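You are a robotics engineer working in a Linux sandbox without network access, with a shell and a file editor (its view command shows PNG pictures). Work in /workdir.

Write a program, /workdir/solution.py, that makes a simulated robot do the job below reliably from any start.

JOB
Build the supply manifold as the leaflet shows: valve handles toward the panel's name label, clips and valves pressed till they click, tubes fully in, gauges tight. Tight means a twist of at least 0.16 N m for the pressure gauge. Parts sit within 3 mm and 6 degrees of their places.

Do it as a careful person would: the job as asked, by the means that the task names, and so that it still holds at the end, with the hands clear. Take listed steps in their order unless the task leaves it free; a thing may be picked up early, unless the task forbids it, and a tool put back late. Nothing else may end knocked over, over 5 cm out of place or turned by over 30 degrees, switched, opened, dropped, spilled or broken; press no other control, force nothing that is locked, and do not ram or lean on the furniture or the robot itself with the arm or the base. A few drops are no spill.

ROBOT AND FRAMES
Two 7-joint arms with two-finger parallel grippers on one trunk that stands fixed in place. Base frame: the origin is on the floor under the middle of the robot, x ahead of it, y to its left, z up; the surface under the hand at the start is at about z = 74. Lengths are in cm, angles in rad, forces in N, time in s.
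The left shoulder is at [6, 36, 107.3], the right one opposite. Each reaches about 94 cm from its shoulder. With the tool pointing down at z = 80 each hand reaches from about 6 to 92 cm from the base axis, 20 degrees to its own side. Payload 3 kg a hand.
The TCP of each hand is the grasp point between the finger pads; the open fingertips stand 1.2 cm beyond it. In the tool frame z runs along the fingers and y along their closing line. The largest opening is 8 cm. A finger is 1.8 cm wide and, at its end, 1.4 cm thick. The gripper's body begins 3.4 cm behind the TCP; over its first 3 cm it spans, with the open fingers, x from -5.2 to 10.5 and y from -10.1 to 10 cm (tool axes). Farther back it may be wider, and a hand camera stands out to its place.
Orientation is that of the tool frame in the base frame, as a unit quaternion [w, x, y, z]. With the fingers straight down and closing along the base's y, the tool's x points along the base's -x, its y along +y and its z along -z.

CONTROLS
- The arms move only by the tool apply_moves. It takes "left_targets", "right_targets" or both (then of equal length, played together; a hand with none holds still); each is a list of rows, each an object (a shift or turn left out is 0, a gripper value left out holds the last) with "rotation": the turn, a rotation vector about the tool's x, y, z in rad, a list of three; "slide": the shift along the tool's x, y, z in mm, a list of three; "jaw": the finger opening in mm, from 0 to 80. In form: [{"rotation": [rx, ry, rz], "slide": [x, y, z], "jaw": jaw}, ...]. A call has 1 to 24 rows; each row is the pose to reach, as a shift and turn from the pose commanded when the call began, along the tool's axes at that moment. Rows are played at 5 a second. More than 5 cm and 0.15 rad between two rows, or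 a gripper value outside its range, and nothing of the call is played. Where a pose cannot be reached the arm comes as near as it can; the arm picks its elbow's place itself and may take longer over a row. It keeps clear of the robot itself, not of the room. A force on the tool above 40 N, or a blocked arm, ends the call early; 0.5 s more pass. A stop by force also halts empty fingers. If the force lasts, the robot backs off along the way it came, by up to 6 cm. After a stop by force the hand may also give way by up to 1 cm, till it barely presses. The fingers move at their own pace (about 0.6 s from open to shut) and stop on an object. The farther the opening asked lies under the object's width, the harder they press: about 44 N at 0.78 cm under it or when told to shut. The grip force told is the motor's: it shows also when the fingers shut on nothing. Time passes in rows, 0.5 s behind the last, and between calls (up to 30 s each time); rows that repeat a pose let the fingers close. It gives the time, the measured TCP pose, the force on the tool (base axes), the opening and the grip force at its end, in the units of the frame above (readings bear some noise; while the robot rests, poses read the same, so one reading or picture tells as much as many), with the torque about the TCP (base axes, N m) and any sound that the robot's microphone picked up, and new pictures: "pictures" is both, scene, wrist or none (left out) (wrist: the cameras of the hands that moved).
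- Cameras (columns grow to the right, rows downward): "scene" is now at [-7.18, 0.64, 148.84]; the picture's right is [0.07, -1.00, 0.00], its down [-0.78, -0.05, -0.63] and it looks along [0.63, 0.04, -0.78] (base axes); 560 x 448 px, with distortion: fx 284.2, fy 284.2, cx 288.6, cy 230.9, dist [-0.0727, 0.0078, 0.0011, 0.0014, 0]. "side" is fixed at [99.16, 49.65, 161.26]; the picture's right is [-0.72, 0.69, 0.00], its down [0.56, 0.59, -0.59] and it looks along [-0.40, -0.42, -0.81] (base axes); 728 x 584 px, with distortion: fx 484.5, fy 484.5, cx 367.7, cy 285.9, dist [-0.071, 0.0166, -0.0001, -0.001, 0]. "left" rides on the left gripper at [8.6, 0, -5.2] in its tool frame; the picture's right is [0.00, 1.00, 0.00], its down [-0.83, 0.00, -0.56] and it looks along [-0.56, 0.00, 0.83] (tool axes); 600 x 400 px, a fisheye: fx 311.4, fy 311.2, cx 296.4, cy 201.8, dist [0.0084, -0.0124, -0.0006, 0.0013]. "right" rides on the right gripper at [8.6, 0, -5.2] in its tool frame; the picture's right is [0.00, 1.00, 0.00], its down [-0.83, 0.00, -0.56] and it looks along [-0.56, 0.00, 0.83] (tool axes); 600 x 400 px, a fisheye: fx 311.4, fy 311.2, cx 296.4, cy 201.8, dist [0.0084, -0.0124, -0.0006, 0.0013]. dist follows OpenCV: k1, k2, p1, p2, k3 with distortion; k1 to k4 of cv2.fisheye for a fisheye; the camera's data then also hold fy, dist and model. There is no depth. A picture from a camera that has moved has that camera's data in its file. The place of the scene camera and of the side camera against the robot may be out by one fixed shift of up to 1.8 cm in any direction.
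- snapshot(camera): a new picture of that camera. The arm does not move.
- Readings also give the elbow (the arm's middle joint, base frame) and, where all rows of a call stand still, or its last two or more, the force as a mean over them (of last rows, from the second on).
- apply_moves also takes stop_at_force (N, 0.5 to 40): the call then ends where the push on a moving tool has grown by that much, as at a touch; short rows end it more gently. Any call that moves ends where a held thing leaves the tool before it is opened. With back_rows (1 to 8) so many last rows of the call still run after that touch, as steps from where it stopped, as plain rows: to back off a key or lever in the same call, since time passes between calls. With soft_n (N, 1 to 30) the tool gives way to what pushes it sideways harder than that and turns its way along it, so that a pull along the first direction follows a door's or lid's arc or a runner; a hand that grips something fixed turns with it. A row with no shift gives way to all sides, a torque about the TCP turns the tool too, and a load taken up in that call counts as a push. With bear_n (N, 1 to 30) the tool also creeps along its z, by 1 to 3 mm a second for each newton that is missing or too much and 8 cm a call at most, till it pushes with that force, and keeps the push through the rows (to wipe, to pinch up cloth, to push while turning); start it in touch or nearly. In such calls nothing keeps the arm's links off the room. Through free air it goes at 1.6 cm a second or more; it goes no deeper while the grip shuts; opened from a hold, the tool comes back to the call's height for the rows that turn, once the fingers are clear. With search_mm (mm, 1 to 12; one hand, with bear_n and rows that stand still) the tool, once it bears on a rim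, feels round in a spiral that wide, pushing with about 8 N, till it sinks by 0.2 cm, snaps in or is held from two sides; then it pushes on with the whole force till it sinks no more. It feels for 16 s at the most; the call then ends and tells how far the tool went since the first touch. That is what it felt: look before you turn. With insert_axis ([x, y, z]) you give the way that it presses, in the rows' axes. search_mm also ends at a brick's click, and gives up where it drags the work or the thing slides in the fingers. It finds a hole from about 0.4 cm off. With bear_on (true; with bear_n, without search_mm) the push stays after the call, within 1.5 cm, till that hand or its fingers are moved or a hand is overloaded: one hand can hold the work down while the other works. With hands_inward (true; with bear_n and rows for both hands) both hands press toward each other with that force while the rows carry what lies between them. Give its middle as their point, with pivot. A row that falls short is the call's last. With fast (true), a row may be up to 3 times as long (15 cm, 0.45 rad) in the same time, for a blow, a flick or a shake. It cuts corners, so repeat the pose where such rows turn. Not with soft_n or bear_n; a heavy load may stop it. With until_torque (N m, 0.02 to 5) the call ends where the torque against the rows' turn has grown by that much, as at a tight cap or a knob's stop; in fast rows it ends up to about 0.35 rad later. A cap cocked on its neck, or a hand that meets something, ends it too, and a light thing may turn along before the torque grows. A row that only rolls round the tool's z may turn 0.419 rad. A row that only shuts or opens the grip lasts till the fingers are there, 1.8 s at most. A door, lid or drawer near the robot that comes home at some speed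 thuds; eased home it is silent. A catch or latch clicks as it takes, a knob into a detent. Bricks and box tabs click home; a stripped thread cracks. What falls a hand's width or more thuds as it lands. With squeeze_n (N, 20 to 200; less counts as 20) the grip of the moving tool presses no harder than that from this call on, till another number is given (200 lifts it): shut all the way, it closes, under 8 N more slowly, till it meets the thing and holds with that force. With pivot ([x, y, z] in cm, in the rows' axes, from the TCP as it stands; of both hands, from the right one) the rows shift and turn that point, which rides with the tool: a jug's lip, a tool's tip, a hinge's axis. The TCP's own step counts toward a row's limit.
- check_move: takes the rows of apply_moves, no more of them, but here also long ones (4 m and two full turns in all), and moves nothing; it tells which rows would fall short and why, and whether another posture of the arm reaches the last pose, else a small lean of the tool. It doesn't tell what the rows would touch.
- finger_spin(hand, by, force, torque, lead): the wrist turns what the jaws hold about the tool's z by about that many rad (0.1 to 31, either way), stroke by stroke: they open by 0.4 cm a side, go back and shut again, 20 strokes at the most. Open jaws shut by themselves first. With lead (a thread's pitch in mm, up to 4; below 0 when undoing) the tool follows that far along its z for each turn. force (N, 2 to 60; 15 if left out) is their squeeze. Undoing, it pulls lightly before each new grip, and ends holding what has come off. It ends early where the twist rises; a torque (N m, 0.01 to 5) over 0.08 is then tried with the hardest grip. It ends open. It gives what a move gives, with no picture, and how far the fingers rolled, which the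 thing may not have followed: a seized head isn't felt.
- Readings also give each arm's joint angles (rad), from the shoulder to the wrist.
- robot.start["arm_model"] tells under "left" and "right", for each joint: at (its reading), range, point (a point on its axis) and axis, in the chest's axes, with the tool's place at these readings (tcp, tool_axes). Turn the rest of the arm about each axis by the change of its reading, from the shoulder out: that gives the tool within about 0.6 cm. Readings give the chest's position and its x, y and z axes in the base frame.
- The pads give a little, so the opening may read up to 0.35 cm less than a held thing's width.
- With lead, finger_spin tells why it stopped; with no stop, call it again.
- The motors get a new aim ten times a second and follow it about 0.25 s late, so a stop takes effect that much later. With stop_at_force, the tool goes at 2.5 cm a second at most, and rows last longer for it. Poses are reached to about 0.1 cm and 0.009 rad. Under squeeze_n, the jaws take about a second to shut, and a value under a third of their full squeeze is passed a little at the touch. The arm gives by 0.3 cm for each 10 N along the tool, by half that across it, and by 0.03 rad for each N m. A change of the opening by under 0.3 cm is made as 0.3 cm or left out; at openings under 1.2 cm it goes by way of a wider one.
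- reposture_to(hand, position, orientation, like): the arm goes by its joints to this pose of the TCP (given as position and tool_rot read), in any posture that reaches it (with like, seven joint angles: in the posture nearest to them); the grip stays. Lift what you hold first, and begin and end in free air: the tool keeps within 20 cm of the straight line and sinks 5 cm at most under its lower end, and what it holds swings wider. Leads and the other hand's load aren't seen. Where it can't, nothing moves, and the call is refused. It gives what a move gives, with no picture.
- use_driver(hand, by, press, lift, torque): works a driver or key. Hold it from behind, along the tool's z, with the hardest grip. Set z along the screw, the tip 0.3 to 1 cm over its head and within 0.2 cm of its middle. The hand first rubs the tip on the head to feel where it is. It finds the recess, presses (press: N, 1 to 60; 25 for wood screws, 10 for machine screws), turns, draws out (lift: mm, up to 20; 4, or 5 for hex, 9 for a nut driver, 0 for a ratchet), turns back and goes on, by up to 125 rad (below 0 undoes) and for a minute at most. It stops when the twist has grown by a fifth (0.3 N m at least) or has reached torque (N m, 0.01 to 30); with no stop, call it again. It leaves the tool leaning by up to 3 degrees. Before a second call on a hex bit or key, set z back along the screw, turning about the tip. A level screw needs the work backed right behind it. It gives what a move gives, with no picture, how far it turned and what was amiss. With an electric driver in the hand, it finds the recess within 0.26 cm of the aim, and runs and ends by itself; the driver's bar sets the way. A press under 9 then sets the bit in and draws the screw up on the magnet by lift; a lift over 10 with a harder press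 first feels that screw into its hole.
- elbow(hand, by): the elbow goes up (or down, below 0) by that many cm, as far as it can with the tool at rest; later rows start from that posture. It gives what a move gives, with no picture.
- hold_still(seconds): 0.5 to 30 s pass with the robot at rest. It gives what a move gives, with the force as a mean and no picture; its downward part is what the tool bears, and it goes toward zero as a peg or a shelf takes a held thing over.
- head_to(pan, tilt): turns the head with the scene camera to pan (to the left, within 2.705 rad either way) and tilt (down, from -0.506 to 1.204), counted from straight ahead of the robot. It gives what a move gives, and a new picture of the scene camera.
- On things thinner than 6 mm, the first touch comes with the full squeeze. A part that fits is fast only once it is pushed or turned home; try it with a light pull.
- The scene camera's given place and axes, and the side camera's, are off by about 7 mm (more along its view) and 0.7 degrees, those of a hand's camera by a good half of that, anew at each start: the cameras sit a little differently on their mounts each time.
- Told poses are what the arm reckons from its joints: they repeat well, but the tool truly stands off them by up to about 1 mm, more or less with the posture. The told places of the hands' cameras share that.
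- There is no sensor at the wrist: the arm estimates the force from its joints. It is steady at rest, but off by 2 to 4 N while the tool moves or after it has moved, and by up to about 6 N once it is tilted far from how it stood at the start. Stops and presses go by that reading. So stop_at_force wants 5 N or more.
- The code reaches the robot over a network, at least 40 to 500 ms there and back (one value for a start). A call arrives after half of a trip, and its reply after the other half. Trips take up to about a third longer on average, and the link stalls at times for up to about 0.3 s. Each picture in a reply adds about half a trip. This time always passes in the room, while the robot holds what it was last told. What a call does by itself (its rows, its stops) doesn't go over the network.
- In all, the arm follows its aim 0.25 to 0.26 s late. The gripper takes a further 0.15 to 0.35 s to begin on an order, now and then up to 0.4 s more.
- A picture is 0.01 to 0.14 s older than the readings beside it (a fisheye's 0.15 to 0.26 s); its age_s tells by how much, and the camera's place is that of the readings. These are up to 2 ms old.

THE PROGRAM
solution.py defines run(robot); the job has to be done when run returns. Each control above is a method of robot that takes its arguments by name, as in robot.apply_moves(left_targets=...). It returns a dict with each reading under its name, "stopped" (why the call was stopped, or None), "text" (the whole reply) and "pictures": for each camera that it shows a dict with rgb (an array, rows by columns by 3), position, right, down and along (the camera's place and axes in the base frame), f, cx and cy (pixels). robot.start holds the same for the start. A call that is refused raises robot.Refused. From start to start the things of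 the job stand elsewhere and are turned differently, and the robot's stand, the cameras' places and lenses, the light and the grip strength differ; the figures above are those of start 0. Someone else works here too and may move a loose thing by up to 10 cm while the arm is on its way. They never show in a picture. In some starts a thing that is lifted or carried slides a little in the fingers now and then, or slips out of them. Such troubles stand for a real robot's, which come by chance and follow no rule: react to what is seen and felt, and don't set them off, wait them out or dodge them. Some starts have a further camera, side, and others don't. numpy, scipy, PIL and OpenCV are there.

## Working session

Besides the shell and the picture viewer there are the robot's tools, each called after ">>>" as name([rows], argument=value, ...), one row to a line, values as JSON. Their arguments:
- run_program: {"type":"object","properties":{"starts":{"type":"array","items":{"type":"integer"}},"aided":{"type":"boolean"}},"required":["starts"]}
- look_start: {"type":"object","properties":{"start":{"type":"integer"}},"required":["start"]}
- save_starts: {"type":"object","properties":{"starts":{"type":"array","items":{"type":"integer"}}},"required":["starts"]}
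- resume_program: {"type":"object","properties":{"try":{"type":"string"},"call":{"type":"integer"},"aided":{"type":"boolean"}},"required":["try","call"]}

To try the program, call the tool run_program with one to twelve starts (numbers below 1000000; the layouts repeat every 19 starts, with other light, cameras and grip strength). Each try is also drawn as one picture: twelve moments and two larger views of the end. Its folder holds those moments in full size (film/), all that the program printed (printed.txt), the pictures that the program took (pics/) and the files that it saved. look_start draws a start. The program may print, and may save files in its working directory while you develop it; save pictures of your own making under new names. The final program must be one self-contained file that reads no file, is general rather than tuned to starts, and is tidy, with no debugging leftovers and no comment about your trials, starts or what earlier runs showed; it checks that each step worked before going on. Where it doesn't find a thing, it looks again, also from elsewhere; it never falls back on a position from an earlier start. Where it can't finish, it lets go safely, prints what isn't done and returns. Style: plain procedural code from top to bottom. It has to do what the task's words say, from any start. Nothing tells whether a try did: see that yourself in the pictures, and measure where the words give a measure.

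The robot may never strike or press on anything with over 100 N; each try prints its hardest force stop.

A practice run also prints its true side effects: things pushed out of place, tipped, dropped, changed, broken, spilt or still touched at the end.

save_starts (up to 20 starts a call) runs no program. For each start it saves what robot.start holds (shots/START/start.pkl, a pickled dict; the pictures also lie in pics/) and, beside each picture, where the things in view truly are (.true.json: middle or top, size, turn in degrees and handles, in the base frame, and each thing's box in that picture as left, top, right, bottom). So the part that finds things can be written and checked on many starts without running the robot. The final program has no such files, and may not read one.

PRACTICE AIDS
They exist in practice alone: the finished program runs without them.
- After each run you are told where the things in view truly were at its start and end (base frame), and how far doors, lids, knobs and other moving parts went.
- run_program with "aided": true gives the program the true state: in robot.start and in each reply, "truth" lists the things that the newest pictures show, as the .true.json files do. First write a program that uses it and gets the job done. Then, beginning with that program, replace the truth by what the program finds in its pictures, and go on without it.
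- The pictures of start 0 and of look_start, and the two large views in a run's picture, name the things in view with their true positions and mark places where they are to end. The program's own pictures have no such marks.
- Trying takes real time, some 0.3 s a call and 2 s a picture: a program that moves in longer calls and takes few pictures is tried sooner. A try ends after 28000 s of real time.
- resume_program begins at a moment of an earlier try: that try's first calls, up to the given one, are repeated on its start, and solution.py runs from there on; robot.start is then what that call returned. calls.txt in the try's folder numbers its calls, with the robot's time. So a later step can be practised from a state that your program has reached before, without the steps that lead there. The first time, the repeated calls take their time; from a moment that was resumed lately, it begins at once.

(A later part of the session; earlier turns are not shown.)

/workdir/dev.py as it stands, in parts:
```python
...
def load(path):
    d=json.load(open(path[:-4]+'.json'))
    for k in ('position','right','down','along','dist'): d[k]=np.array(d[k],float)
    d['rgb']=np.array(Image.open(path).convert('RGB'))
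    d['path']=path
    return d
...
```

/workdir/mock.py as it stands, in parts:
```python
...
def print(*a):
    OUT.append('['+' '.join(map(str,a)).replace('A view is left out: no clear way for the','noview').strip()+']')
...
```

```bash
cd /workdir; cat src/d_move.py
```

```text
# ---------------------------------------------------------------- free space

CELL, CORNER, CELLS = 0.2, np.array([10.0, -90.0]), (600, 900)
MARGINS, WIDE, NARROW, WALL = (0.1, 0.3, 0.6, 1.0, 2.0), 2.0, 1.0, 200


def cells_of(points):
    return tuple(np.clip((points[..., axis] - CORNER[axis]) / CELL, 0, CELLS[axis] - 1).astype(int) for axis in (0, 1))


def disc(radius):
    span = np.arange(-math.ceil(radius), math.ceil(radius) + 1)
    return (np.hypot(span[:, None], span) <= radius + 0.01).astype(np.uint8)


def height_map(without=()):
    """The height of everything known to stand on the table."""
    heights = state.ground.copy()
    for thing in standing():
        if not among(thing, without):
            points = place(thing.pose, thing.dense)
            np.maximum.at(heights, cells_of(points), points[:, 2].astype(np.float32))
    return heights


def obstacles(without=()):
    """Height maps, widened by each of the margins."""
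    heights = height_map(without)
    return [cv2.dilate(heights, disc(margin / CELL)) for margin in MARGINS]


def room_around(maps, poses, points, above=1.0):
    """The widest margin that the points keep at each pose; `above` scales its upright part."""
    room = np.zeros(len(poses))
    for first in range(0, len(poses), 500):
        part = np.float32(poses[first:first + 500, :3])
        there = (part[..., :3] @ np.float32(points).T + part[..., 3:]).swapaxes(1, 2)
        rows, columns = cells_of(there)
        cells, alive = rows * CELLS[1] + columns, np.arange(len(there))
        for margin, heights in zip(MARGINS, maps):
            alive = alive[(there[alive, :, 2] - heights.take(cells[alive])).min(1) > above * margin + 0.05]
            room[first + alive] = margin
    return room


# Balls that cover an arm: the joint that each hangs on, its radius, and its offsets along the joints' axes.
LINKS = [(0, 6.5, {1: -6}), (0, 6.5, {1: 6}), (0, 6.5, {2: 12}), (0, 6.5, {2: 22}), (3, 6.5, {3: -6}), (3, 6.5, {3: 6}),
         (5, 6.5, {4: -32}), (5, 6.5, {4: -24}), (5, 5, {4: -17, 5: 6}), (5, 4.5, {4: -9, 5: 8}), (5, 6, {5: 7}),
         (5, 5.5, {}), (6, 5, {6: -15}), (6, 5, {6: -7})]
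LINK_JOINTS, LINK_RADII = (np.array([link[column] for link in LINKS]) for column in (0, 1))
LINK_OFFSETS = np.array([[offsets.get(joint, 0) for joint in range(7)] for _, _, offsets in LINKS])
HAND_BALLS = np.array([(0, -6, -7), (0, 6, -7), (6, 0, -6), (0, 0, -2), (0, 4, -14), (0, 0, -21)])
UNDERSIDE = unit([(*around[:2, 0], -slope) for slope in (0.2, 1.2) for around in ROUND[::3]] + [-Z])


def link_balls(arm, angles):
    """Centres of the balls along an arm; the arms are each other's mirror image."""
    _, jacobian, centres = forward(arm, angles)
    return centres[:, LINK_JOINTS] - SIDE[arm] * LINK_OFFSETS @ np.swapaxes(jacobian[:, 3:], 1, 2)


def links_room(maps, arm, angles, berth=WIDE):
    """How far an arm's links keep from the walls and above what is on the table, beyond their berth."""
    balls = link_balls(arm, angles)
    walls = ((state.back, state.left) - balls[..., :2]).min(2) - LINK_RADII
    points = balls[:, 6:, None] + (LINK_RADII[6:, None, None] + 1.5 * berth - 2) * UNDERSIDE
    heights = maps[-1][cells_of(points)]
    return np.minimum(walls.min(1) - 3, (points[..., 2] - heights * (heights < WALL)).min((1, 2)) - 2)


def arms_apart(arm, angles, other_angles):
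    """The distance between the arms, and between each arm and the other's hand."""
    own, other = (np.concatenate([link_balls(which, at), place(forward(which, at)[0], HAND_BALLS)], 1)
                  for which, at in ((arm, angles), (OTHER[arm], other_angles)))
    radii = np.append(LINK_RADII, [5.5] * len(HAND_BALLS))
    gaps = norm(own[:, :, None] - other[:, None]) - radii[:, None] - radii
    gaps[:, len(LINKS):, len(LINKS):] = np.inf
    return gaps.min((1, 2))


# ---------------------------------------------------------------- moving

LEG, ALOFT = np.linspace(0, 1, 6), 134


def tool_pose(arm):
    w, x, y, z = state.reply[f"{arm}_tool_rot"]
    return pose(state.reply[f"{arm}_position"], Rotation.from_quat([x, y, z, w]).as_matrix())


def joints(arm):
    return np.array(state.reply[f"{arm}_joint angles"])


def opening(arm):
    return state.reply[f"{arm}_opening"]


def force(arm):
    return np.array(state.reply[f"{arm}_wrist_force"])


def command(control, **arguments):
    """Calls one of the robot's controls, counts the clicks heard, and lets what is held follow the hands."""
    try:
        state.reply = getattr(state.robot, control)(**arguments)
    except state.robot.Refused as refusal:
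        raise Setback(f"{control} was refused: {refusal}")
    state.clicks += "snap" in state.reply["text"]
    for arm, hold in state.holds.items():
        hold.thing.pose = tool_pose(arm) @ inverse(hold.grasp)
    return state.reply


def rows_for(arm, path, jaw=None):
    steps = inverse(tool_pose(arm)) @ path
    grip = {} if jaw is None else {"jaw": float(np.clip(jaw * 10, 0, 80))}
    return [{"rotation": rotation.tolist(), "slide": (step[:3, 3] * 10).tolist(), **grip}
            for step, rotation in zip(steps, turn_vector(steps))]


def play(arm, path, jaw=None, **options):
    return command("apply_moves", **{f"{arm}_targets": rows_for(arm, np.asarray(path), jaw)}, **options)


def paced(corners, pace):
    """Poses through the corners, at most `pace` cm apart and with a like limit on their turn."""
    distances, angles = gap(corners[:-1], corners[1:])
    marks = np.concatenate([[0], np.cumsum(np.maximum(distances / pace, angles / min(0.125, pace * 0.05)) + 1e-6)])
    path = []
    for mark in np.linspace(0, marks[-1], 1 + math.ceil(marks[-1]))[1:]:
        leg = min(np.searchsorted(marks, mark) - 1, len(corners) - 2)
        path.append(blend(corners[leg], corners[leg + 1], [(mark - marks[leg]) / (marks[leg + 1] - marks[leg])])[0])


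def failure(arm, where, message):
    """The setback of a hand at a pose; such poses are shunned from now on."""
    state.failed.append((arm, where))
    return Setback(message)


def ill_luck(arm, tools):
    """The cost of the failures that a hand has met with near each pose."""
    return sum(2.5 * (norm(tools[:, :2, 3] - where[:2, 3]) < 5) * (gap(where, tools)[1] < 0.5)
               for which, where in state.failed if which == arm)


def glide(arm, corners, pace=2.0, jaw=None, **options):
    """Moves through the given poses and checks that the tool got there."""
    path = paced(np.concatenate([tool_pose(arm)[None], np.reshape(corners, (-1, 4, 4))]), pace)
    for leg in np.array_split(path, math.ceil(len(path) / 20)):
        reply = play(arm, np.concatenate([leg, leg[-1:]]), jaw, **options)
        if not reply["stopped"] and norm(force(arm)) < 14 and 0.2 < gap(tool_pose(arm), leg[-1])[0] < 2:
            reply = play(arm, [leg[-1]] * 2, jaw, **options)
        distance, angle = gap(tool_pose(arm), leg[-1])
        if reply["stopped"] or distance > 0.6 or angle > 0.04:
            reason = reply["stopped"] or "it fell short"
            raise failure(arm, path[-1], f"the {arm} hand did not get to its aim ({reason})")


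def set_jaws(arm, width, **options):
    play(arm, [tool_pose(arm)] * 5, width, **options)


def carried_points(arm):
    """Points on a hand and on its load, which may swing in the fingers, the more so the longer its lever."""
    points = [PALM_POINTS[::3], surface(finger_shape(opening(arm)), 1.0)]
    if arm in state.holds:
        hold = state.holds[arm]
        sway = 0.1 + 0.012 * WEIGHT[hold.thing.kind] * norm(hold.grasp[:3, 3])
        points += list(place(turn(Y, sway * np.array([0, 1, -1])) @ inverse(hold.grasp), hold.thing.points[::3]))
    return np.concatenate(points)


def carried_solids(arm, tool):
    hold = state.holds.get(arm)
    load = [placed(tool @ inverse(hold.grasp), hold.thing.solids)] if hold else []
    return np.concatenate([hand_solids(tool, opening(arm), False)] + load)


def lines(arm, goal, goal_angles, winding=False):
    """Ways to the goal, the best first: up, across with the wrist's natural turn, and down."""
    start, angles = tool_pose(arm), joints(arm)
    shares = np.linspace(0, 1, 25)[:, None]
    turning = forward(arm, angles + shares * (goal_angles - angles))[0]
    turning[0], turning[-1] = start, goal
    inward = unit((state.model[arm].points[0] - (start[:3, 3] + goal[:3, 3]) / 2) * [1, 1, 0])
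    shapes = [(height, height, *bulge * inward) for height in (0, 84, 88, 93, 98, 104, 111) for bulge in (0, 8, -10)]
    if winding:
        chance = np.random.default_rng(len(state.failed))
        shapes = chance.uniform((78, 78, -20, -20, 0), (112, 112, 20, 20, 15), (80, 5))
    paths = []
    for first, last, *bulge in shapes:
        ends = [np.append(end[:2, 3], max(end[2, 3], height)) for end, height in ((start, first), (goal, last))]
        across = pose(ends[0] + shares * (ends[1] - ends[0]) + np.sin(math.pi * shares) * bulge, turning[:, :3, :3])
        paths.append(np.concatenate([blend(start, across[0], LEG), across[1:-1], blend(across[-1], goal, LEG)]))
    paths = np.array(paths)
    trails, rooms = follow(arm, angles, paths)
    drifts = np.abs(trails[:, -1] - goal_angles).max(1)
    costs = gap(paths[:, :-1], paths[:, 1:])[0].sum(1) + 30 * np.maximum(drifts - 0.3, 0)
    usable = (rooms > room_to_keep(arm, angles)) & (joint_room(arm, trails[:, -1]) > 0.05)
    usable &= drifts < (2 if winding else 0.9)
    return [SimpleNamespace(path=paths[index], trail=trails[index], by_joints=False)
            for index in np.argsort(costs, kind="stable") if usable[index]]


def swings(arm, goal, goal_angles):
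    """Ways to the goal, the lowest first: up, or up and away from the shoulder; across by the joints; and down."""
    ends = []
    for tool, angles in ((tool_pose(arm), joints(arm)), (goal, goal_angles)):
        outward = unit((tool[:3, 3] - state.model[arm].points[0]) * [1, 1, 0])
        rises = np.outer([0, 4, 8, 13, 19, 26], Z).tolist() + np.outer([8, 16], Z + 0.5 * outward).tolist()
        paths = moved(tool, np.array(rises)[:, None] * LEG[:, None])
        trails, rooms = follow(arm, angles, paths)
        ends.append([(rise[2], path, trail) for rise, path, trail, room in zip(rises, paths, trails, rooms)
                     if room > room_to_keep(arm, angles)])
    pairs = sorted(itertools.product(*ends), key=lambda pair: pair[0][0] + pair[1][0])
    for (_, up, rising), (_, down, falling) in pairs:
        middle = np.linspace(rising[-1], falling[-1], 25)
        yield SimpleNamespace(path=np.concatenate([up, forward(arm, middle)[0], down[::-1]]),
                              trail=np.concatenate([rising, middle, falling[::-1]]), by_joints=True)


ROUTES = (lines, swings, functools.partial(lines, winding=True))


def clear_of_other(arm, way, other_angles, berth=WIDE):
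    """Whether an arm that goes this way keeps away from the other one, or at least comes no nearer."""
    apart = arms_apart(arm, way.trail, other_angles[None])
    other_hand = carried_solids(OTHER[arm], forward(OTHER[arm], other_angles[None])[0][0])
    hands = distance_to(other_hand, place(way.path, carried_points(arm)[::3])).min(1)
    return apart.min() > min(2 * berth, apart[0] - 0.3) and hands.min() > min(1.5 * berth, hands[0] - 0.3)


def plan_travel(arm, goal, maps, berth, routes=ROUTES, other_angles=None):
    """The first clear way to the goal, or None. The berth round the hand may shrink only right over the way's ends."""
    angles, room = posture(arm, goal[None])
    points = carried_points(arm)
    for way in (way for route in routes if room[0] > 0.03 for way in route(arm, goal, angles[0])):
        fine, links = paced(way.path, 1.2), links_room(maps, arm, way.trail, berth)
        aside = np.min([norm(fine[:, :2, 3] - end[:2, 3]) + gap(fine, end)[1] * 10 for end in way.path[[0, -1]]], 0)
        if (links.min() > min(0, links[0] - 0.3)
                and (room_around(maps, fine, points) >= np.minimum(aside - 0.2, berth)).all()
                and clear_of_other(arm, way, joints(OTHER[arm]) if other_angles is None else other_angles, berth)):
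            return way
    return None


def swing(arm, angles):
    """Takes an arm to a posture by its joints, in short steps so that it keeps to the straight way there."""
    for like in np.linspace(joints(arm), angles, 1 + math.ceil(np.abs(angles - joints(arm)).max() / 0.6))[1:]:
        tool = forward(arm, like[None])[0][0]
        x, y, z, w = Rotation.from_matrix(tool[:3, :3]).as_quat().tolist()
        reply = command("reposture_to", hand=arm, position=tool[:3, 3].tolist(), orientation=[w, x, y, z],
                        like=like.tolist())
        if reply["stopped"]:
            raise failure(arm, tool, f"the {arm} arm was stopped ({reply['stopped']})")


def straighten_elbow(arm, maps):
    """Gives an arm whose elbow has drifted aside its upright posture again, where there is room for that."""
    here = tool_pose(arm)
    angles, room = posture(arm, here[None])
    trail = np.linspace(joints(arm), angles[0], 20)
    elbows = forward(arm, trail[[0, -1]])[2][:, 3]
    if room[0] > 0.03 and (np.abs(trail[-1] - trail[0]).max() > 0.35 or norm(elbows[1] - elbows[0]) > 5):
        way, links = SimpleNamespace(path=forward(arm, trail)[0], trail=trail), links_room(maps, arm, trail)
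        if (room_around(maps, way.path, carried_points(arm)).min() >= 2 and gap(here, way.path)[0].max() < 8
                and links.min() > min(0, links[0] - 0.3) and clear_of_other(arm, way, joints(OTHER[arm]))):
            swing(arm, angles[0])


def go(arm, way, maps, jaw=None):
    """Follows a planned way, more slowly with a load."""
    pace = 3.0 if arm in state.holds else 4.0
    if way.by_joints:
        glide(arm, way.path[len(LEG) - 1], pace)
        swing(arm, way.trail[-len(LEG)])
    glide(arm, way.path[-1] if way.by_joints else way.path, pace, jaw)
    straighten_elbow(arm, maps)


def rest_pose(arm, height=110):
    return shift(37, SIDE[arm] * 36, height) @ DOWN


def find_way(arm, goal, maps, berth):
    """A clear way to the goal, or None; the other hand makes way for it if it holds nothing."""
    other = OTHER[arm]
    for routes in (ROUTES[:1], ROUTES[1:]):
        way = plan_travel(arm, goal, maps, berth, routes)
        for aside in () if other in state.holds else (rest_pose(other), rest_pose(other, ALOFT)):
            if not way and plan_travel(arm, goal, maps, berth, routes, posture(other, aside[None])[0][0]):
                retreat = plan_travel(other, aside, maps, berth)
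                if retreat:
                    go(other, retreat, maps)
                    way = plan_travel(arm, goal, maps, berth, routes)
        if way:
            return way
    return None


def travel(arm, goal, jaw=None, detours=True):
    """Takes the hand through free air to the goal; if need be by way of the open middle, or with a narrower berth."""
    maps = obstacles()
    straighten_elbow(arm, maps)
    for berth in (WIDE, NARROW):
        way = find_way(arm, goal, maps, berth)
        detour = detours and not way and find_way(arm, shift(52, SIDE[arm] * 22, 102) @ DOWN, maps, berth)
        if detour:
            go(arm, detour, maps)
            way = find_way(arm, goal, maps, berth)
        if way:
            return go(arm, way, maps, jaw)
    raise failure(arm, goal, f"no clear way for the {arm} hand")


def retire(arm):
    """Takes a hand out of the way, as far as that can be done."""
    for aside in (rest_pose(arm), rest_pose(arm, ALOFT), moved(tool_pose(arm), 10 * Z)):
        try:
            return travel(arm, aside)
        except Setback as setback:
            print("Setback:", setback)
```

```bash
cd /workdir; cat src/g_grasp.py
```

```text
# ---------------------------------------------------------------- choosing grasps

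SLACK, SHALLOW, STAND_OFF = 0.45, 0.95, 10.0
HANDOVER_COST, DETOUR_COST = 3.5, 3.0
WEIGHT = {"header": 6.0, "valve": 1.2, "gauge": 0.8, "tube": 0.1, "clip": 0.1}


def pinches(kind):
    """Where a part may be pinched: poses in its frame whose y is the closing line. Symmetric twins are left out."""
    across, lengthwise = turn(X, math.pi / 2), turn(Z, math.pi / 2)
    if kind == "header":
        return np.concatenate([shift(x=np.array([-0.3, -1.5, 1.0, -3.0, 2.4, -4.5, 4.0, -5.7, 5.4])),
                               shift(x=np.array([-0.3, -5.7, 5.0])) @ across])
    if kind == "clip":
        along = shift(y=np.array([0, 1.2, 2.2]))
        return np.concatenate([shift(x=np.array([0, 0.45, 0.8])), along @ lengthwise, along @ across])
    if kind == "valve":
        return np.concatenate([combinations(shift(z=np.array([0, 0.9, 1.9, 2.5, 2.8])), ROUND[:12]), across[None]])
    if kind == "gauge":
        return np.array([shift(z=1.1), shift(z=-1.2), across, shift(1.5, 0, 1.2) @ across])
    return shift(z=np.array([0, 1.5, 2.7]))


@functools.lru_cache(None)
def grasps_for(kind):
    """Tool poses in a part's frame at which the pads hold it well, with their widths and costs."""
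    depths = {"clip": (0.35, 0.8, 1.0), "header": (0.3, 0.8, 1.3)}.get(kind, (0.3, 0.7, SHALLOW))
    skin = surface(shape_of(kind, "red")["solids"], 0.15 if kind != "header" else 0.2)
    found = []
    for pinch, depth in itertools.product(combinations(pinches(kind), turn(Y, np.arange(24) * math.pi / 12)), depths):
        tool = pinch @ shift(z=-depth)
        x, y, z = place(inverse(tool), skin).T
        between = (np.abs(x) < 0.9) & (z > -0.55) & (z < 1.2)
        low, high = y[between].min(), y[between].max()
        beyond = np.abs(y - (low + high) / 2) - (high - low) / 2
        in_the_way = (np.abs(x) < 1.1) & (z < 1.4) & (beyond > np.where(z > -0.8, 0.12, 0.3))
        if in_the_way.any() or ((z < -3.15) & (np.abs(x) < 2.5)).any() or ((z < -4.2) & (np.abs(y) < 2)).any():
            continue
        patches = [np.stack([x, z], 1)[between & (np.abs(y - side) < 0.06)] for side in (low, high)]
        first, second = (patch.mean(0) for patch in patches)
        spread = min(np.sqrt(patch.var(0).sum()) for patch in patches)
        skew = norm(first - second) / (high - low)
        if spread > 0.2 and skew < 0.2 and max(first[1], second[1]) < 0.97:
            tool = tool @ shift(y=(low + high) / 2)
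            centre = place(tool, [((first[0] + second[0]) / 2, 0, (first[1] + second[1]) / 2)])[0]
            cost = 0.25 / spread + 6 * skew + 0.04 * WEIGHT[kind] * norm(centre) / spread
            cost += 4 * (kind == "valve" and 3 < high - low < 5) + 4 * (kind == "gauge" and abs(tool[2, 1]) > 0.5)
            cost += 1.5 * (kind == "header") * max(abs(centre[0]) - 3, 0) + 4 * (depth == SHALLOW)
            found += [(way @ tool @ roll, high - low, way[:3, :3] @ centre, cost)
                      for way in either_way_up(kind) for roll in ROUND[::12]]
    poses, widths, centres, costs = map(np.array, zip(*found))
    return SimpleNamespace(poses=poses, widths=widths, centres=centres, costs=costs)


FINGER_POINTS = surface(finger_shape(0)[3:], 0.3)
FINGER_COSTS, PALM_COSTS = (np.inf, 2.5, 0.8, 0.2, 0.05, 0), (np.inf, 5, 1.3, 0.45, 0.15, 0)


def finger_room(maps, tools, openings):
    """The margin that both open fingers keep."""
    sides = [tools @ flip @ shift(y=openings / 2) for flip in ROUND[::12]]
    return np.minimum(*[room_around(maps, side, FINGER_POINTS, above=0) for side in sides])


def hand_costs(tools, widths, maps, steepest=0.9):
    """For each arm: the cost of having the open hand at each pose, and of the last stretch there along its z."""
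    openings = np.minimum(widths + 2 * SLACK, 8)
    lean = np.arccos(np.clip(-tools[:, 2, 2], -1, 1))
    costs = 1.5 * lean ** 2 + 0.3 * lean + 3 * np.abs(tools[:, 2, 1])
    alive = np.nonzero((lean < steepest) & (np.abs(tools[:, 2, 1]) < 0.55) & (widths > 0))[0]
    for back, share in ((0, 1.0), (2, 0.1), (4, 0.1)):
        there = tools[alive] @ shift(z=-back)
        fingers = np.interp(finger_room(maps, there, openings[alive]), (0, *MARGINS), FINGER_COSTS)
        alive, there, fingers = (part[np.isfinite(fingers)] for part in (alive, there, fingers))
        costs[alive] += share * (fingers + np.interp(room_around(maps, there, PALM_POINTS), (0, *MARGINS), PALM_COSTS))
        alive = alive[np.isfinite(costs[alive])]
    found = {arm: np.full(len(tools), np.inf) for arm in ARMS}
    for arm in ARMS if len(alive) else ():
        found[arm][alive] = costs[alive] + strain(arm, tools[alive], maps)
    return found


def access(thing, where, usable=True, without=()):
    """For each arm, symmetric twin and grasp: the cost of the hand's place, with the part at `where`."""
    grasps, twins = grasps_for(thing.kind), SYMMETRIES[thing.kind]
    found = hand_costs(combinations(where @ twins, grasps.poses), np.tile(grasps.widths * usable, len(twins)),
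                       obstacles([thing, *without]))
    return {arm: costs.reshape(len(twins), -1) for arm, costs in found.items()}


def strain(arm, tools, maps):
    """The cost of reaching poses, of backing off from them and of rising from them.

    It grows toward the joints' ends, with a straight wrist, with links near things, and across the other arm's side.
    """
    angles, room = posture(arm, tools)
    backed = track(arm, angles, tools @ shift(z=-4), 3, free=ELBOW_UP)[0]
    rising = follow(arm, angles, moved(tools[:, None], np.outer([4, 10], Z)))[0]
    room = np.min([room, joint_room(arm, backed) + 0.005, joint_room(arm, rising[:, 0]) + 0.03], 0)
    costs = 0.08 / np.maximum(room, 0.03) + 2.5 * (joint_room(arm, rising[:, 1]) < 0.05)
    costs += 5 * np.clip(0.4 - angles[:, 5], 0, 0.4) + 6 * (links_room(maps, arm, angles) < 0.5)
    costs += np.maximum(0, -SIDE[arm] * tools[:, 1, 3]) / 40 + ill_luck(arm, tools)
    apart = arms_apart(arm, angles, posture(OTHER[arm], rest_pose(OTHER[arm], ALOFT)[None])[0])
    return np.where((room > 0.06) & (links_room(maps, arm, angles, NARROW) > 0.5) & (apart > 7), costs, np.inf)


def mountable(kind):
    """Which grasps can press a part home, or turn it, without twisting it in the fingers."""
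    grasps = grasps_for(kind)
    if kind == "header":
        return np.abs(grasps.poses[:, 2, 1]) < 0.1
    centred = norm(grasps.centres[:, :2]) < (0.7 if kind == "valve" else 0.35)
    return centred & (grasps.poses[:, 2, 2] < -0.999) & (grasps.widths > 3) if kind == "gauge" else centred


def hand_balls(tools, widths):
    """Centres and radii of balls that lie within the hands."""
    fingers = np.array([(0, side * y, z) for side in (-1, 1) for y, z in ((0.75, 0.3), (1.4, -1.1), (1.7, -2.5))])
    body = np.array([(0, y, -5.6) for y in range(-8, 9, 2)] + [(0, y, -9) for y in (-7, -2.5, 2.5, 7)]
                    + [(-3.5, 0, -6.4), (9.3, 0, -6.4)])
    fingers = fingers + np.sign(fingers) * Y * widths[:, None, None] / 2
    centres = np.concatenate([place(tools, fingers), place(tools, body)], 1)
    return np.float32(centres), np.float32([0.4] * 6 + [2.3] * 9 + [3.0] * 4 + [1.8, 1.5])


def hands_apart(giver, giver_width, taker, taker_width):
    """How near two hands come while one takes over from the other; the poses are in the part's frame."""
    nearest = np.inf
    for still, still_width, moving, moving_width in ((giver, giver_width, taker, taker_width),
                                                     (taker, taker_width, giver, giver_width)):
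        solids = placed(still, np.concatenate([finger_shape(still_width), PALM]))
        fingers = place(ROUND[::12] @ shift(y=moving_width / 2 + SLACK), FINGER_POINTS[::5]).reshape(-1, 3)
        path = moving @ shift(z=-np.array([0, 1.5, 3.5]))
        nearest = min(nearest, distance_to(solids, place(path, PALM_POINTS[::4])).min(),
                      distance_to(solids, place(path, fingers)).min() + 1.0)
    return nearest


def meeting_pose(holds, maps):
    """A pose of the part, over the table, that both arms reach with their grasps; None if there is none."""
    first, second = (holds[arm][:3, 2] for arm in ARMS)
    between = frame((0, 0, 0), -(first + second) + 0.01 * holds["left"][:3, 0], second - first)
    chance = np.random.default_rng(0)
    count = 400
    turns = (turn(Z, math.pi / 2 + chance.uniform(-0.7, 0.7, count)) @ turn(Y, chance.uniform(-0.6, 0.6, count))
             @ turn(X, chance.uniform(-1, 1, count) * (1.2 if first @ second > -0.9 else math.pi)))
    spots = np.stack([state.front + chance.uniform(12, 28, count), chance.uniform(-14, 14, count),
                      TABLE + chance.uniform(18, 34, count)], 1)
    poses = moved(turns @ inverse(between), spots)
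    costs, angles = 0.05 * (spots[:, 2] - TABLE) + 0.05 * np.maximum(state.front + 20 - spots[:, 0], 0), {}
    for arm in ARMS:
        tools = poses @ holds[arm]
        angles[arm], room = posture(arm, tools)
        room = np.minimum(room, posture(arm, tools @ shift(z=-STAND_OFF))[1])
        clear = (room > 0.12) & (links_room(maps, arm, angles[arm]) > 1)
        for back in (0, STAND_OFF):
            clear[clear] = room_around(maps, tools[clear] @ shift(z=-back), PALM_POINTS[::3], above=1.5) >= 2
        costs = costs + np.where(clear, 0.3 / np.maximum(room, 0.1) + np.maximum(0, tools[:, 2, 2]), np.inf)
        costs += 5 * np.clip(0.4 - angles[arm][:, 5], 0, 0.4)
        costs += ill_luck(arm, tools) + ill_luck(arm, tools @ shift(z=-STAND_OFF))
    costs[arms_apart("left", angles["left"], angles["right"]) < 6] = np.inf
    return poses[costs.argmin()] if np.isfinite(costs.min()) else None


def best_few(costs, count):
    order = np.argsort(costs, kind="stable")[:count]
    return order[np.isfinite(costs[order])]


def plan_handover(kind, giver, offers, offer_widths, offer_costs, wishes, limit=np.inf):
    """The best way for the other arm to take a part over; `wishes` are the costs of its grasps after that."""
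    grasps, twins, maps = grasps_for(kind), SYMMETRIES[kind], obstacles()
    offered, wished = best_few(offer_costs, 250), best_few(wishes, 240 // len(twins))
    if not len(offered) or not len(wished) or offer_costs.min() + wishes.min() > limit:
        return None
    takes = combinations(twins, grasps.poses[wished])
    giving, radii = hand_balls(offers[offered], offer_widths[offered])
    taking = hand_balls(takes, np.tile(grasps.widths[wished], len(twins)) + SLACK)[0]
    rough = np.array([(cdist(balls, taking.reshape(-1, 3)) - radii[:, None]).min(0) for balls in giving])
    rough = (rough.reshape(len(offered), len(takes), -1) - radii).min(2)
    costs = offer_costs[offered, None] + np.tile(wishes[wished], len(twins)) + np.interp(rough, (1.2, 2.6), (1.5, 0))
    costs[(offers[offered, :3, 2] @ takes[:, :3, 2].T > 0.6) | (rough < 1.2)] = np.inf
    best, least = None, 1.3 if len(offers) > 1 else 1.15
    for pair in best_few(costs.ravel(), 150):
        one, two = np.unravel_index(pair, costs.shape)
        if costs[one, two] > limit - 0.3:
            break
        offer, wish = offered[one], wished[two % len(wished)]
        room = hands_apart(offers[offer], offer_widths[offer], takes[two], grasps.widths[wish])
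        cost = costs[one, two] + (np.interp(room, (1.15, 1.3, 1.6, 2.2), (3, 1.5, 0.4, 0)) if room > least else np.inf)
        meeting = meeting_pose({giver: offers[offer], OTHER[giver]: takes[two]}, maps) if cost < limit else None
        if meeting is not None:
            limit = cost
            best = SimpleNamespace(cost=cost, offer=offer, grasp=takes[two], width=grasps.widths[wish],
                                   index=wish, meeting=meeting, room=room)
    return best


def wishes_for(thing, goal, mounting):
    """For each arm and grasp, the cost of bringing a part to its goal."""
    found = access(thing, goal, mountable(thing.kind) if mounting else True)
    return {arm: (2 if mounting else 1) * costs.min(0) + grasps_for(thing.kind).costs for arm, costs in found.items()}


def plan_pick(kind, picks, wishes):
    """The arm and the grasp with which to pick a part up, with a handover only where that is needed."""
    grasps, plans = grasps_for(kind), []
    for arm, costs in picks.items():
        twin, index = np.unravel_index((costs + wishes[arm]).argmin(), costs.shape)
        plans.append((costs[twin, index] + wishes[arm][index], arm, twin, index, None))
    for arm, costs in picks.items():
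        limit = min(plan[0] for plan in plans) - HANDOVER_COST
        offer_costs = costs.min(0) + grasps.costs
        way = plan_handover(kind, arm, grasps.poses, grasps.widths, offer_costs, wishes[OTHER[arm]], limit)
        if way:
            plans.append((way.cost + HANDOVER_COST, arm, costs[:, way.offer].argmin(), way.offer, way))
    cost, arm, twin, index, way = min(plans, key=lambda plan: plan[0])
    return SimpleNamespace(cost=cost, arm=arm, grasp=SYMMETRIES[kind][twin] @ grasps.poses[index],
                           width=grasps.widths[index], way=way)


def parking_poses(thing, turns):
    """Poses at which a part, turned one of these ways, could be set down on level ground; the roomiest first."""
    heights = height_map([thing])
    highest, lowest = cv2.dilate(heights, disc(6)), cv2.erode(heights, disc(6))
    xs, ys = state.front + np.arange(6, 50, 1.5), np.arange(state.right + 8, state.left - 8, 1.5)
    spots = np.stack(np.meshgrid(xs, ys, 0.0), -1).reshape(-1, 3)
    ground = heights[cells_of(spots)]
    tall, low = (ndimage.distance_transform_edt(heights < TABLE + over)[cells_of(spots)] * CELL for over in (4.5, 1.5))
    reach = norm(spots[:, None, :2] - [model.points[0, :2] for model in state.model.values()])
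    costs = (0.5 * np.maximum(13 - tall, 0) + 0.5 * np.maximum(7 - low, 0) + 0.2 * np.maximum(reach.min(1) - 66, 0)
             + 0.015 * reach.max(1) + 0.3 * np.maximum(state.front + 13 - spots[:, 0], 0))
    poses = []
    for turned in combinations(ROUND[::3], turns):
        points = place(turned, thing.points)
        cells = cells_of(spots[:, None] + points[::1 + len(points) // 60])
        level = (highest[cells].max(1) - lowest[cells].min(1) < 0.05) & (ground < TABLE + 1)
        level &= spots[:, 0] + points[:, 0].min() > state.front + 3
        poses.append((moved(turned, spots + Z * (ground - points[:, 2].min())[:, None])[level], costs[level]))
    poses, costs = map(np.concatenate, zip(*poses))
    order = np.argsort(costs + np.random.default_rng(0).uniform(0, 0.05, len(costs)))
    return poses[order], costs[order]


def lying_turn(thing, where):
    """How a part that is turned like `where` comes to lie on level ground; a valve rolls onto its handle."""
    turned = levelled(thing, where)
    if thing.kind == "valve" and abs(turned[2, 2]) < 0.5:
        rolls = turned @ turn(Z, np.arange(0, 1.8, 0.02)[:, None] * [1, -1]).reshape(-1, 4, 4)
        return rolls[np.abs(rolls[:, 2, 1] - 0.36).argsort(kind="stable")[:4].min()]
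    return turned


def plan_parking(thing, picks, wishes=None, away_from=None):
    """A pick and a free place for a part, from which it can go on as wished."""
    upright = [np.eye(4)] if wishes else []
    poses, costs = parking_poses(thing, [lying_turn(thing, thing.pose)] + upright)
    if wishes:
        for arm in ARMS:
            costs = costs + 0.2 * np.maximum(norm(poses[:, :2, 3] - state.model[arm].points[0, :2]) - 76, 0)
    if away_from is not None:
        costs = costs + np.maximum(17 - norm(poses[:, :2, 3] - away_from[:2]), 0)
    best = SimpleNamespace(cost=np.inf)
    for _ in range(14 if any(np.isfinite(cost).any() for cost in picks.values()) and len(poses) else 0):
        spot, crowding = poses[costs.argmin()], costs.min()
        near, same_way_up = norm(poses[:, :2, 3] - spot[:2, 3]) < 9, np.abs(poses[:, 2, :3] - spot[2, :3]).max(1) < 0.1
        costs = costs + near * (0.3 + 1.2 * same_way_up + 9 * (gap(poses, spot)[1] < 0.3))
        onward = plan_pick(thing.kind, access(thing, spot), wishes).cost if wishes else 0.3 * crowding
        if onward < best.cost:
            plan = plan_pick(thing.kind, picks, wishes_for(thing, spot, False))
            plan.cost, plan.thing, plan.goal, plan.mounting = plan.cost + onward + DETOUR_COST, thing, spot, False
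            best = min(best, plan, key=lambda plan: plan.cost)
        if best.cost < 14 - 6 * (not wishes):
            break
    return best


def plan_clearing(thing, wishes):
    """A plan to set aside a loose part that stands in the hand's way to this one."""
    near = [other for other in neighbours(thing, 6) if other.kind in PARTS and not other.mounted]
    near = sorted(near, key=lambda other: norm(other.pose[:2, 3] - thing.pose[:2, 3]) - other.pose[2, 3])[:5]
    best = SimpleNamespace(cost=np.inf)
    for count in (1, 2, 3):
        gains = [(min((costs + grasps_for(thing.kind).costs + np.minimum(wishes[arm], 5)).min() for arm, costs
                      in access(thing, thing.pose, without=group).items()), group)
                 for group in itertools.combinations(near, count) if best.cost > 4 + 6 * count]
        for onward, group in sorted(gains, key=lambda gain: gain[0])[:2]:
            for blocker in group if onward + 5 * count < best.cost else ():
                plan = plan_parking(blocker, access(blocker, blocker.pose), away_from=thing.pose[:3, 3])
                plan.cost += onward + 5 * (count - 1)
                best = min(best, plan, key=lambda plan: plan.cost)
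    return best


def plan_step(candidates, seat):
    """The next pick toward getting one of the candidates onto the seat: straight there, or to a free place first."""
    wishes = wishes_for(candidates[0], seat, True)
    if not any(np.isfinite(costs).any() for costs in wishes.values()):
        return SimpleNamespace(cost=np.inf)
    picks, plans = [access(thing, thing.pose) for thing in candidates], []
    for thing, own in zip(candidates, picks):
        plan = plan_pick(thing.kind, own, wishes)
        plan.thing, plan.goal, plan.mounting = thing, seat, True
        plans.append(plan)
    for thing, own in zip(candidates, picks):
        if min(plan.cost for plan in plans) > (9 if plans[-1].cost > 14 or len(plans) == len(picks) else 14):
            plans.append(plan_parking(thing, own, wishes))
    for thing in candidates:
        if min(plan.cost for plan in plans) > (14 if len(plans) > 2 * len(picks) else 10):
            plans.append(plan_clearing(thing, wishes))
    return min(plans, key=lambda plan: plan.cost)
```

```bash
cd /workdir; cat > trace.py <<'E'
"""python3 trace.py RUNDIR [lo hi]: tool poses from the pictures' camera data"""
import sys,glob,json,numpy as np,os
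d='/workdir/runs/'+sys.argv[1]
lo,hi=(int(sys.argv[2]),int(sys.argv[3])) if len(sys.argv)>2 else (0,99999)
fs=sorted(glob.glob(d+'/pics/*.json'),key=lambda f:int(os.path.basename(f).split('_')[0]))
for f in fs:
    n,c=os.path.basename(f)[:-5].split('_')[:2]; n=int(n)
    if not lo<=n<=hi or c not in('left','right'): continue
    j=json.load(open(f)); r,dn,al,p=(np.array(j[k]) for k in('right','down','along','position'))
    x=-0.83*dn-0.56*al; z=-0.56*dn+0.83*al; t=p-8.6*x+5.2*z
    print(n,c,np.round(t,1),'z',np.round(z,2),'y',np.round(r,2))
E
python3 trace.py 024_start514 | tail -230 | head -90; ls runs/024_start514/pics | head -20; sed -n 560,660p runs/024_start514/calls.txt | tr '\n' ';'
```

```text
444 left [40.2 33.  85. ] z [ 0.23  0.51 -0.83] y [ 0.91 -0.41  0.  ]
447 left [43.7 40.6 85.1] z [-0.23 -0.51 -0.83] y [-0.91  0.41  0.  ]
450 left [38.9 21.9 89.3] z [ 0.71  0.05 -0.7 ] y [ 0.06 -1.   -0.02]
452 left [38.8 22.  79.4] z [ 0.71  0.06 -0.7 ] y [ 0.06 -1.   -0.02]
458 left [41.7 22.1 80.6] z [ 0.71  0.06 -0.7 ] y [ 0.06 -1.   -0.02]
465 left [41.9 13.4 95.8] z [-0.02 -0.04 -1.  ] y [-0.84  0.54 -0.  ]
467 left [38.5 19.6 96. ] z [-0.04 -0.   -1.  ] y [ 0.  1. -0.]
469 left [41.8 25.7 95.9] z [-0.03  0.03 -1.  ] y [ 0.84  0.55 -0.01]
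471 left [48.9 26.3 95.9] z [ 0.02  0.04 -1.  ] y [ 0.91 -0.41  0.  ]
474 left [53.1 20.6 95.9] z [ 0.05  0.   -1.  ] y [ 0.14 -0.99  0.01]
478 left [ 47.5  19.6 101.1] z [-0.48 -0.   -0.88] y [-0.  1. -0.]
482 left [ 52.7  28.5 108.3] z [-0.25 -0.   -0.97] y [-0.  1. -0.]
484 left [ 54.5   6.6 107.4] z [-0.13  0.06 -0.99] y [ 0.39  0.92 -0.  ]
486 left [51.1 -3.5 96.3] z [-0.05 -0.08 -1.  ] y [-0.79  0.62 -0.  ]
488 left [48.9  2.8 96.2] z [-0.09  0.01 -1.  ] y [ 0.2   0.98 -0.01]
490 left [54.7  7.8 96.3] z [-0.    0.09 -1.  ] y [1.   0.07 0.  ]
493 left [61.   3.6 96.2] z [ 0.09  0.03 -1.  ] y [ 0.34 -0.94  0.  ]
495 left [64.5 33.7 97.7] z [ 0.05  0.01 -1.  ] y [ 0.14 -0.99 -0.  ]
497 left [59.6 40.2 97.7] z [ 0.02  0.04 -1.  ] y [ 0.91 -0.41 -0.  ]
499 left [51.5 39.6 97.5] z [-0.01  0.04 -1.  ] y [0.84 0.54 0.01]
501 left [47.7 32.5 97.6] z [-0.05 -0.   -1.  ] y [ 0.  1. -0.]
503 left [51.5 25.5 97.6] z [-0.02 -0.04 -1.  ] y [-0.84  0.54 -0.  ]
505 left [68.2 28.6 96. ] z [-0.29 -0.01 -0.96] y [-0.    1.   -0.01]
507 left [57.3 42.5 96.4] z [-0.43  0.01 -0.91] y [0.   1.   0.01]
509 left [43.3 32.5 96.2] z [-0.43 -0.   -0.91] y [ 0.  1. -0.]
511 left [51.4 18.6 96.2] z [-0.43 -0.01 -0.9 ] y [-0.01  1.   -0.  ]
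514 right [ 52.6 -31.5 108.3] z [-0.24 -0.   -0.97] y [-0.  1.  0.]
516 right [ 54.3  -9.6 107.5] z [-0.13 -0.06 -0.99] y [-0.39  0.92 -0.  ]
518 right [51.1  0.4 96.3] z [-0.05  0.07 -1.  ] y [0.78 0.62 0.  ]
521 right [48.8 -5.7 96.4] z [-0.09 -0.02 -1.  ] y [-0.21  0.98  0.  ]
523 right [ 54.5 -10.9  96.3] z [-0.  -0.1 -1. ] y [-1.    0.07 -0.  ]
526 right [61.  -6.6 96.4] z [ 0.09 -0.04 -1.  ] y [-0.34 -0.94  0.01]
528 right [ 64.4 -36.8  97.5] z [ 0.05 -0.   -1.  ] y [-0.14 -0.99 -0.  ]
530 right [ 59.5 -43.1  97.7] z [ 0.02 -0.04 -1.  ] y [-0.91 -0.42  0.  ]
532 right [ 51.4 -42.5  97.6] z [-0.02 -0.04 -1.  ] y [-0.84  0.54 -0.  ]
534 right [ 47.6 -35.5  97.7] z [-0.04 -0.01 -1.  ] y [ 0.    1.   -0.01]
536 right [ 51.4 -28.4  97.7] z [-0.02  0.04 -1.  ] y [0.84 0.54 0.01]
538 right [ 68.1 -31.5  96.2] z [-0.29 -0.   -0.96] y [-0.01  1.   -0.  ]
540 right [ 57.1 -45.4  96.3] z [-0.43 -0.   -0.91] y [-0.  1. -0.]
542 right [ 43.1 -35.5  96.2] z [-0.43 -0.   -0.9 ] y [ 0.01  1.   -0.  ]
544 right [ 51.1 -21.4  96.3] z [-0.43 -0.01 -0.91] y [-0.01  1.   -0.  ]
547 left [57.3 22.2 90.8] z [-0.09  0.26 -0.96] y [ 1.    0.02 -0.09]
549 left [57.2 22.2 80.8] z [-0.08  0.29 -0.96] y [ 1.    0.02 -0.08]
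555 left [56.9 23.2 81. ] z [-0.1   0.28 -0.96] y [ 1.    0.02 -0.1 ]
560 left [57.2 -1.2 91.8] z [-0.53 -0.36 -0.77] y [ 0.74  0.24 -0.63]
561 right [61.6 -9.2 94.8] z [-0.5   0.79 -0.36] y [-0.86 -0.48  0.16]
567 right [59.1 -5.4 92.9] z [-0.5   0.8  -0.34] y [-0.87 -0.44  0.22]
570 right [58.7  2.2 90.6] z [ 0.05  0.02 -1.  ] y [-0.73  0.68 -0.02]
572 right [58.8  2.3 87.9] z [ 0.03 -0.   -1.  ] y [-0.73  0.69 -0.02]
574 right [58.6  2.5 87.8] z [ 0.02 -0.   -1.  ] y [-0.73  0.68 -0.02]
582 right [58.7  2.5 85.5] z [ 0.03  0.01 -1.  ] y [-0.73  0.68 -0.01]
585 right [58.5  2.4 90.3] z [ 0.02  0.   -1.  ] y [-0.73  0.68 -0.01]
586 right [58.5  2.4 90.3] z [ 0.02  0.   -1.  ] y [-0.73  0.68 -0.01]
589 right [58.7  1.  95.9] z [ 0.01 -0.14 -0.99] y [-1.   -0.05 -0.  ]
592 right [57.2  2.4 95.9] z [-0.14 -0.   -0.99] y [-0.03  1.    0.  ]
594 left [47.5 29.5 95.5] z [-0.23  0.09 -0.97] y [0.37 0.93 0.  ]
596 left [47.4 29.5 85.4] z [-0.24  0.09 -0.97] y [0.36 0.93 0.  ]
601 left [46.7 29.9 85.6] z [-0.24  0.09 -0.97] y [ 0.37  0.93 -0.  ]
606 left [47.6 15.9 84.8] z [-0.23  0.09 -0.97] y [0.37 0.93 0.  ]
611 left [48.8 15.6 84.5] z [-0.25  0.1  -0.96] y [ 0.37  0.93 -0.  ]
614 left [39.7 37.8 89.3] z [ 0.47 -0.21 -0.86] y [-0.41 -0.91  0.  ]
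616 left [39.7 37.6 79.3] z [ 0.49 -0.17 -0.85] y [-0.42 -0.9  -0.06]
621 left [41.4 37.  79.9] z [ 0.53 -0.25 -0.81] y [-0.41 -0.91  0.01]
624 left [59.6 14.7 80.1] z [-0.1  -0.22 -0.97] y [-0.91  0.42 -0.  ]
630 left [60.  15.3 80. ] z [-0.1  -0.2  -0.98] y [-0.91  0.42  0.01]
633 right [59.5 14.4 89.9] z [-0. -0. -1.] y [-0.91  0.42  0.  ]
635 right [59.5 14.8 80. ] z [-0.03 -0.09 -1.  ] y [-0.91  0.42 -0.01]
640 right [59.2 14.3 80.1] z [ 0.07  0.15 -0.99] y [-0.91  0.42 -0.  ]
644 right [57.3  3.3 93.9] z [-0.29  0.78 -0.56] y [0.24 0.63 0.74]
645 left [58.1 10.9 97.8] z [-0.02 -0.92 -0.4 ] y [-0.9  -0.15  0.4 ]
651 left [58.2  6.3 95.6] z [-0.04 -0.93 -0.36] y [-0.9  -0.12  0.41]
659 left [53.   1.8 91.4] z [ 0.51  0.13 -0.85] y [ 0.31 -0.95  0.04]
661 left [53.   1.9 89. ] z [ 0.49  0.16 -0.86] y [ 0.33 -0.94  0.01]
663 left [53.3  1.9 88.9] z [ 0.47  0.16 -0.87] y [ 0.35 -0.94  0.02]
665 left [53.2  1.9 89. ] z [ 0.47  0.16 -0.87] y [ 0.35 -0.94  0.02]
674 left [53.2  1.8 86.6] z [ 0.47  0.16 -0.87] y [ 0.35 -0.94  0.02]
677 left [50.9  1.  90.9] z [ 0.47  0.16 -0.87] y [ 0.35 -0.94  0.01]
678 left [50.9  1.  90.9] z [ 0.47  0.16 -0.87] y [ 0.35 -0.94  0.01]
680 left [54.3  3.3 95.8] z [ 0.05  0.13 -0.99] y [ 0.92 -0.39 -0.  ]
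683 left [55.   1.5 95.7] z [ 0.13 -0.06 -0.99] y [-0.42 -0.91 -0.  ]
686 left [ 52.6  28.5 108.3] z [-0.23 -0.   -0.97] y [-0.01  1.    0.  ]
688 left [ 54.4   6.6 107.3] z [-0.13  0.05 -0.99] y [ 0.39  0.92 -0.01]
690 left [51.2 -3.4 96.2] z [-0.06 -0.07 -1.  ] y [-0.79  0.62  0.  ]
692 left [48.9  2.7 96.2] z [-0.09  0.02 -1.  ] y [0.2  0.98 0.  ]
694 left [54.6  7.9 96.2] z [-0.01  0.09 -1.  ] y [ 1.    0.08 -0.  ]
696 left [61.1  3.6 96.3] z [ 0.09  0.03 -1.  ] y [ 0.34 -0.94  0.  ]
698 left [64.5 33.7 97.6] z [ 0.05  0.01 -1.  ] y [ 0.14 -0.99  0.  ]
700 left [59.6 40.  97.6] z [ 0.02  0.04 -1.  ] y [ 0.91 -0.41 -0.  ]
702 left [51.6 39.6 97.6] z [-0.02  0.03 -1.  ] y [0.84 0.54 0.  ]
704 left [47.7 32.6 97.6] z [-0.05  0.01 -1.  ] y [-0.    1.    0.01]
000_left.json
000_left.png
000_right.json
000_right.png
000_scene.json
000_scene.png
000_side.json
000_side.png
006_scene.json
006_scene.png
008_left.json
008_left.png
011_left.json
011_left.png
013_left.json
013_left.png
016_left.json
016_left.png
018_left.json
018_left.png
560 1124.4 s apply_moves;561 1127.7 s apply_moves;562 1127.8 s snapshot;563 1129.3 s apply_moves;564 1129.3 s snapshot;565 1132.3 s apply_moves;566 1134.3 s apply_moves;567 1135.8 s apply_moves;568 1138.2 s apply_moves;569 1138.3 s snapshot;570 1140.1 s apply_moves;571 1144.8 s apply_moves;572 1144.8 s snapshot;573 1146.5 s apply_moves;574 1148.2 s apply_moves;575 1150.2 s apply_moves;576 1151.9 s apply_moves;577 1152.0 s snapshot;578 1157.4 s apply_moves;579 1161.2 s apply_moves;580 1161.2 s snapshot;581 1162.7 s apply_moves;582 1162.8 s snapshot;583 1167.0 s apply_moves;584 1169.0 s apply_moves;585 1170.5 s apply_moves;586 1172.9 s apply_moves;587 1173.0 s snapshot;588 1178.2 s apply_moves;589 1182.6 s apply_moves;590 1184.4 s apply_moves;591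 1184.4 s snapshot;592 1184.5 s snapshot;593 1187.5 s apply_moves;594 1189.5 s apply_moves;595 1191.0 s apply_moves;596 1192.8 s apply_moves;597 1195.8 s apply_moves;598 1195.8 s snapshot;599 1197.2 s reposture_to;600 1198.4 s reposture_to;601 1201.3 s apply_moves;602 1205.2 s apply_moves;603 1208.8 s apply_moves;604 1212.3 s apply_moves;605 1212.4 s snapshot;606 1214.2 s apply_moves;607 1214.3 s snapshot;608 1215.5 s apply_moves;609 1215.6 s snapshot;610 1216.7 s apply_moves;611 1216.7 s snapshot;612 1219.3 s apply_moves;613 1220.3 s apply_moves;614 1221.2 s apply_moves;615 1222.2 s apply_moves;616 1223.1 s apply_moves;617 1224.1 s apply_moves;618 1225.0 s apply_moves;619 1226.0 s apply_moves;620 1226.0 s snapshot;621 1227.8 s apply_moves;622 1229.8 s apply_moves;623 1229.8 s snapshot;624 1230.0 s snapshot;625 1232.4 s apply_moves;626 1232.5 s snapshot;627 1235.9 s apply_moves;628 1237.2 s reposture_to;629 1237.2 s snapshot;630 1241.1 s apply_moves;631 1244.7 s apply_moves;632 1244.7 s snapshot;633 1247.0 s apply_moves;634 1247.0 s snapshot;635 1250.0 s apply_moves;636 1250.1 s snapshot;637 1252.7 s apply_moves;638 1252.8 s snapshot;639 1255.8 s apply_moves;640 1255.9 s snapshot;641 1258.9 s apply_moves;642 1259.0 s snapshot;643 1261.4 s apply_moves;644 1261.5 s snapshot;645 1264.1 s apply_moves;646 1264.2 s snapshot;647 1266.8 s apply_moves;648 1266.8 s snapshot;649 1269.3 s apply_moves;650 1269.3 s snapshot;651 1271.8 s apply_moves;652 1271.8 s snapshot;653 1274.5 s apply_moves;654 1274.5 s snapshot;655 1276.5 s apply_moves;656 1276.6 s snapshot;657 1278.4 s apply_moves;658 1278.5 s snapshot;659 1280.3 s apply_moves;660 1281.6 s reposture_to;
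```

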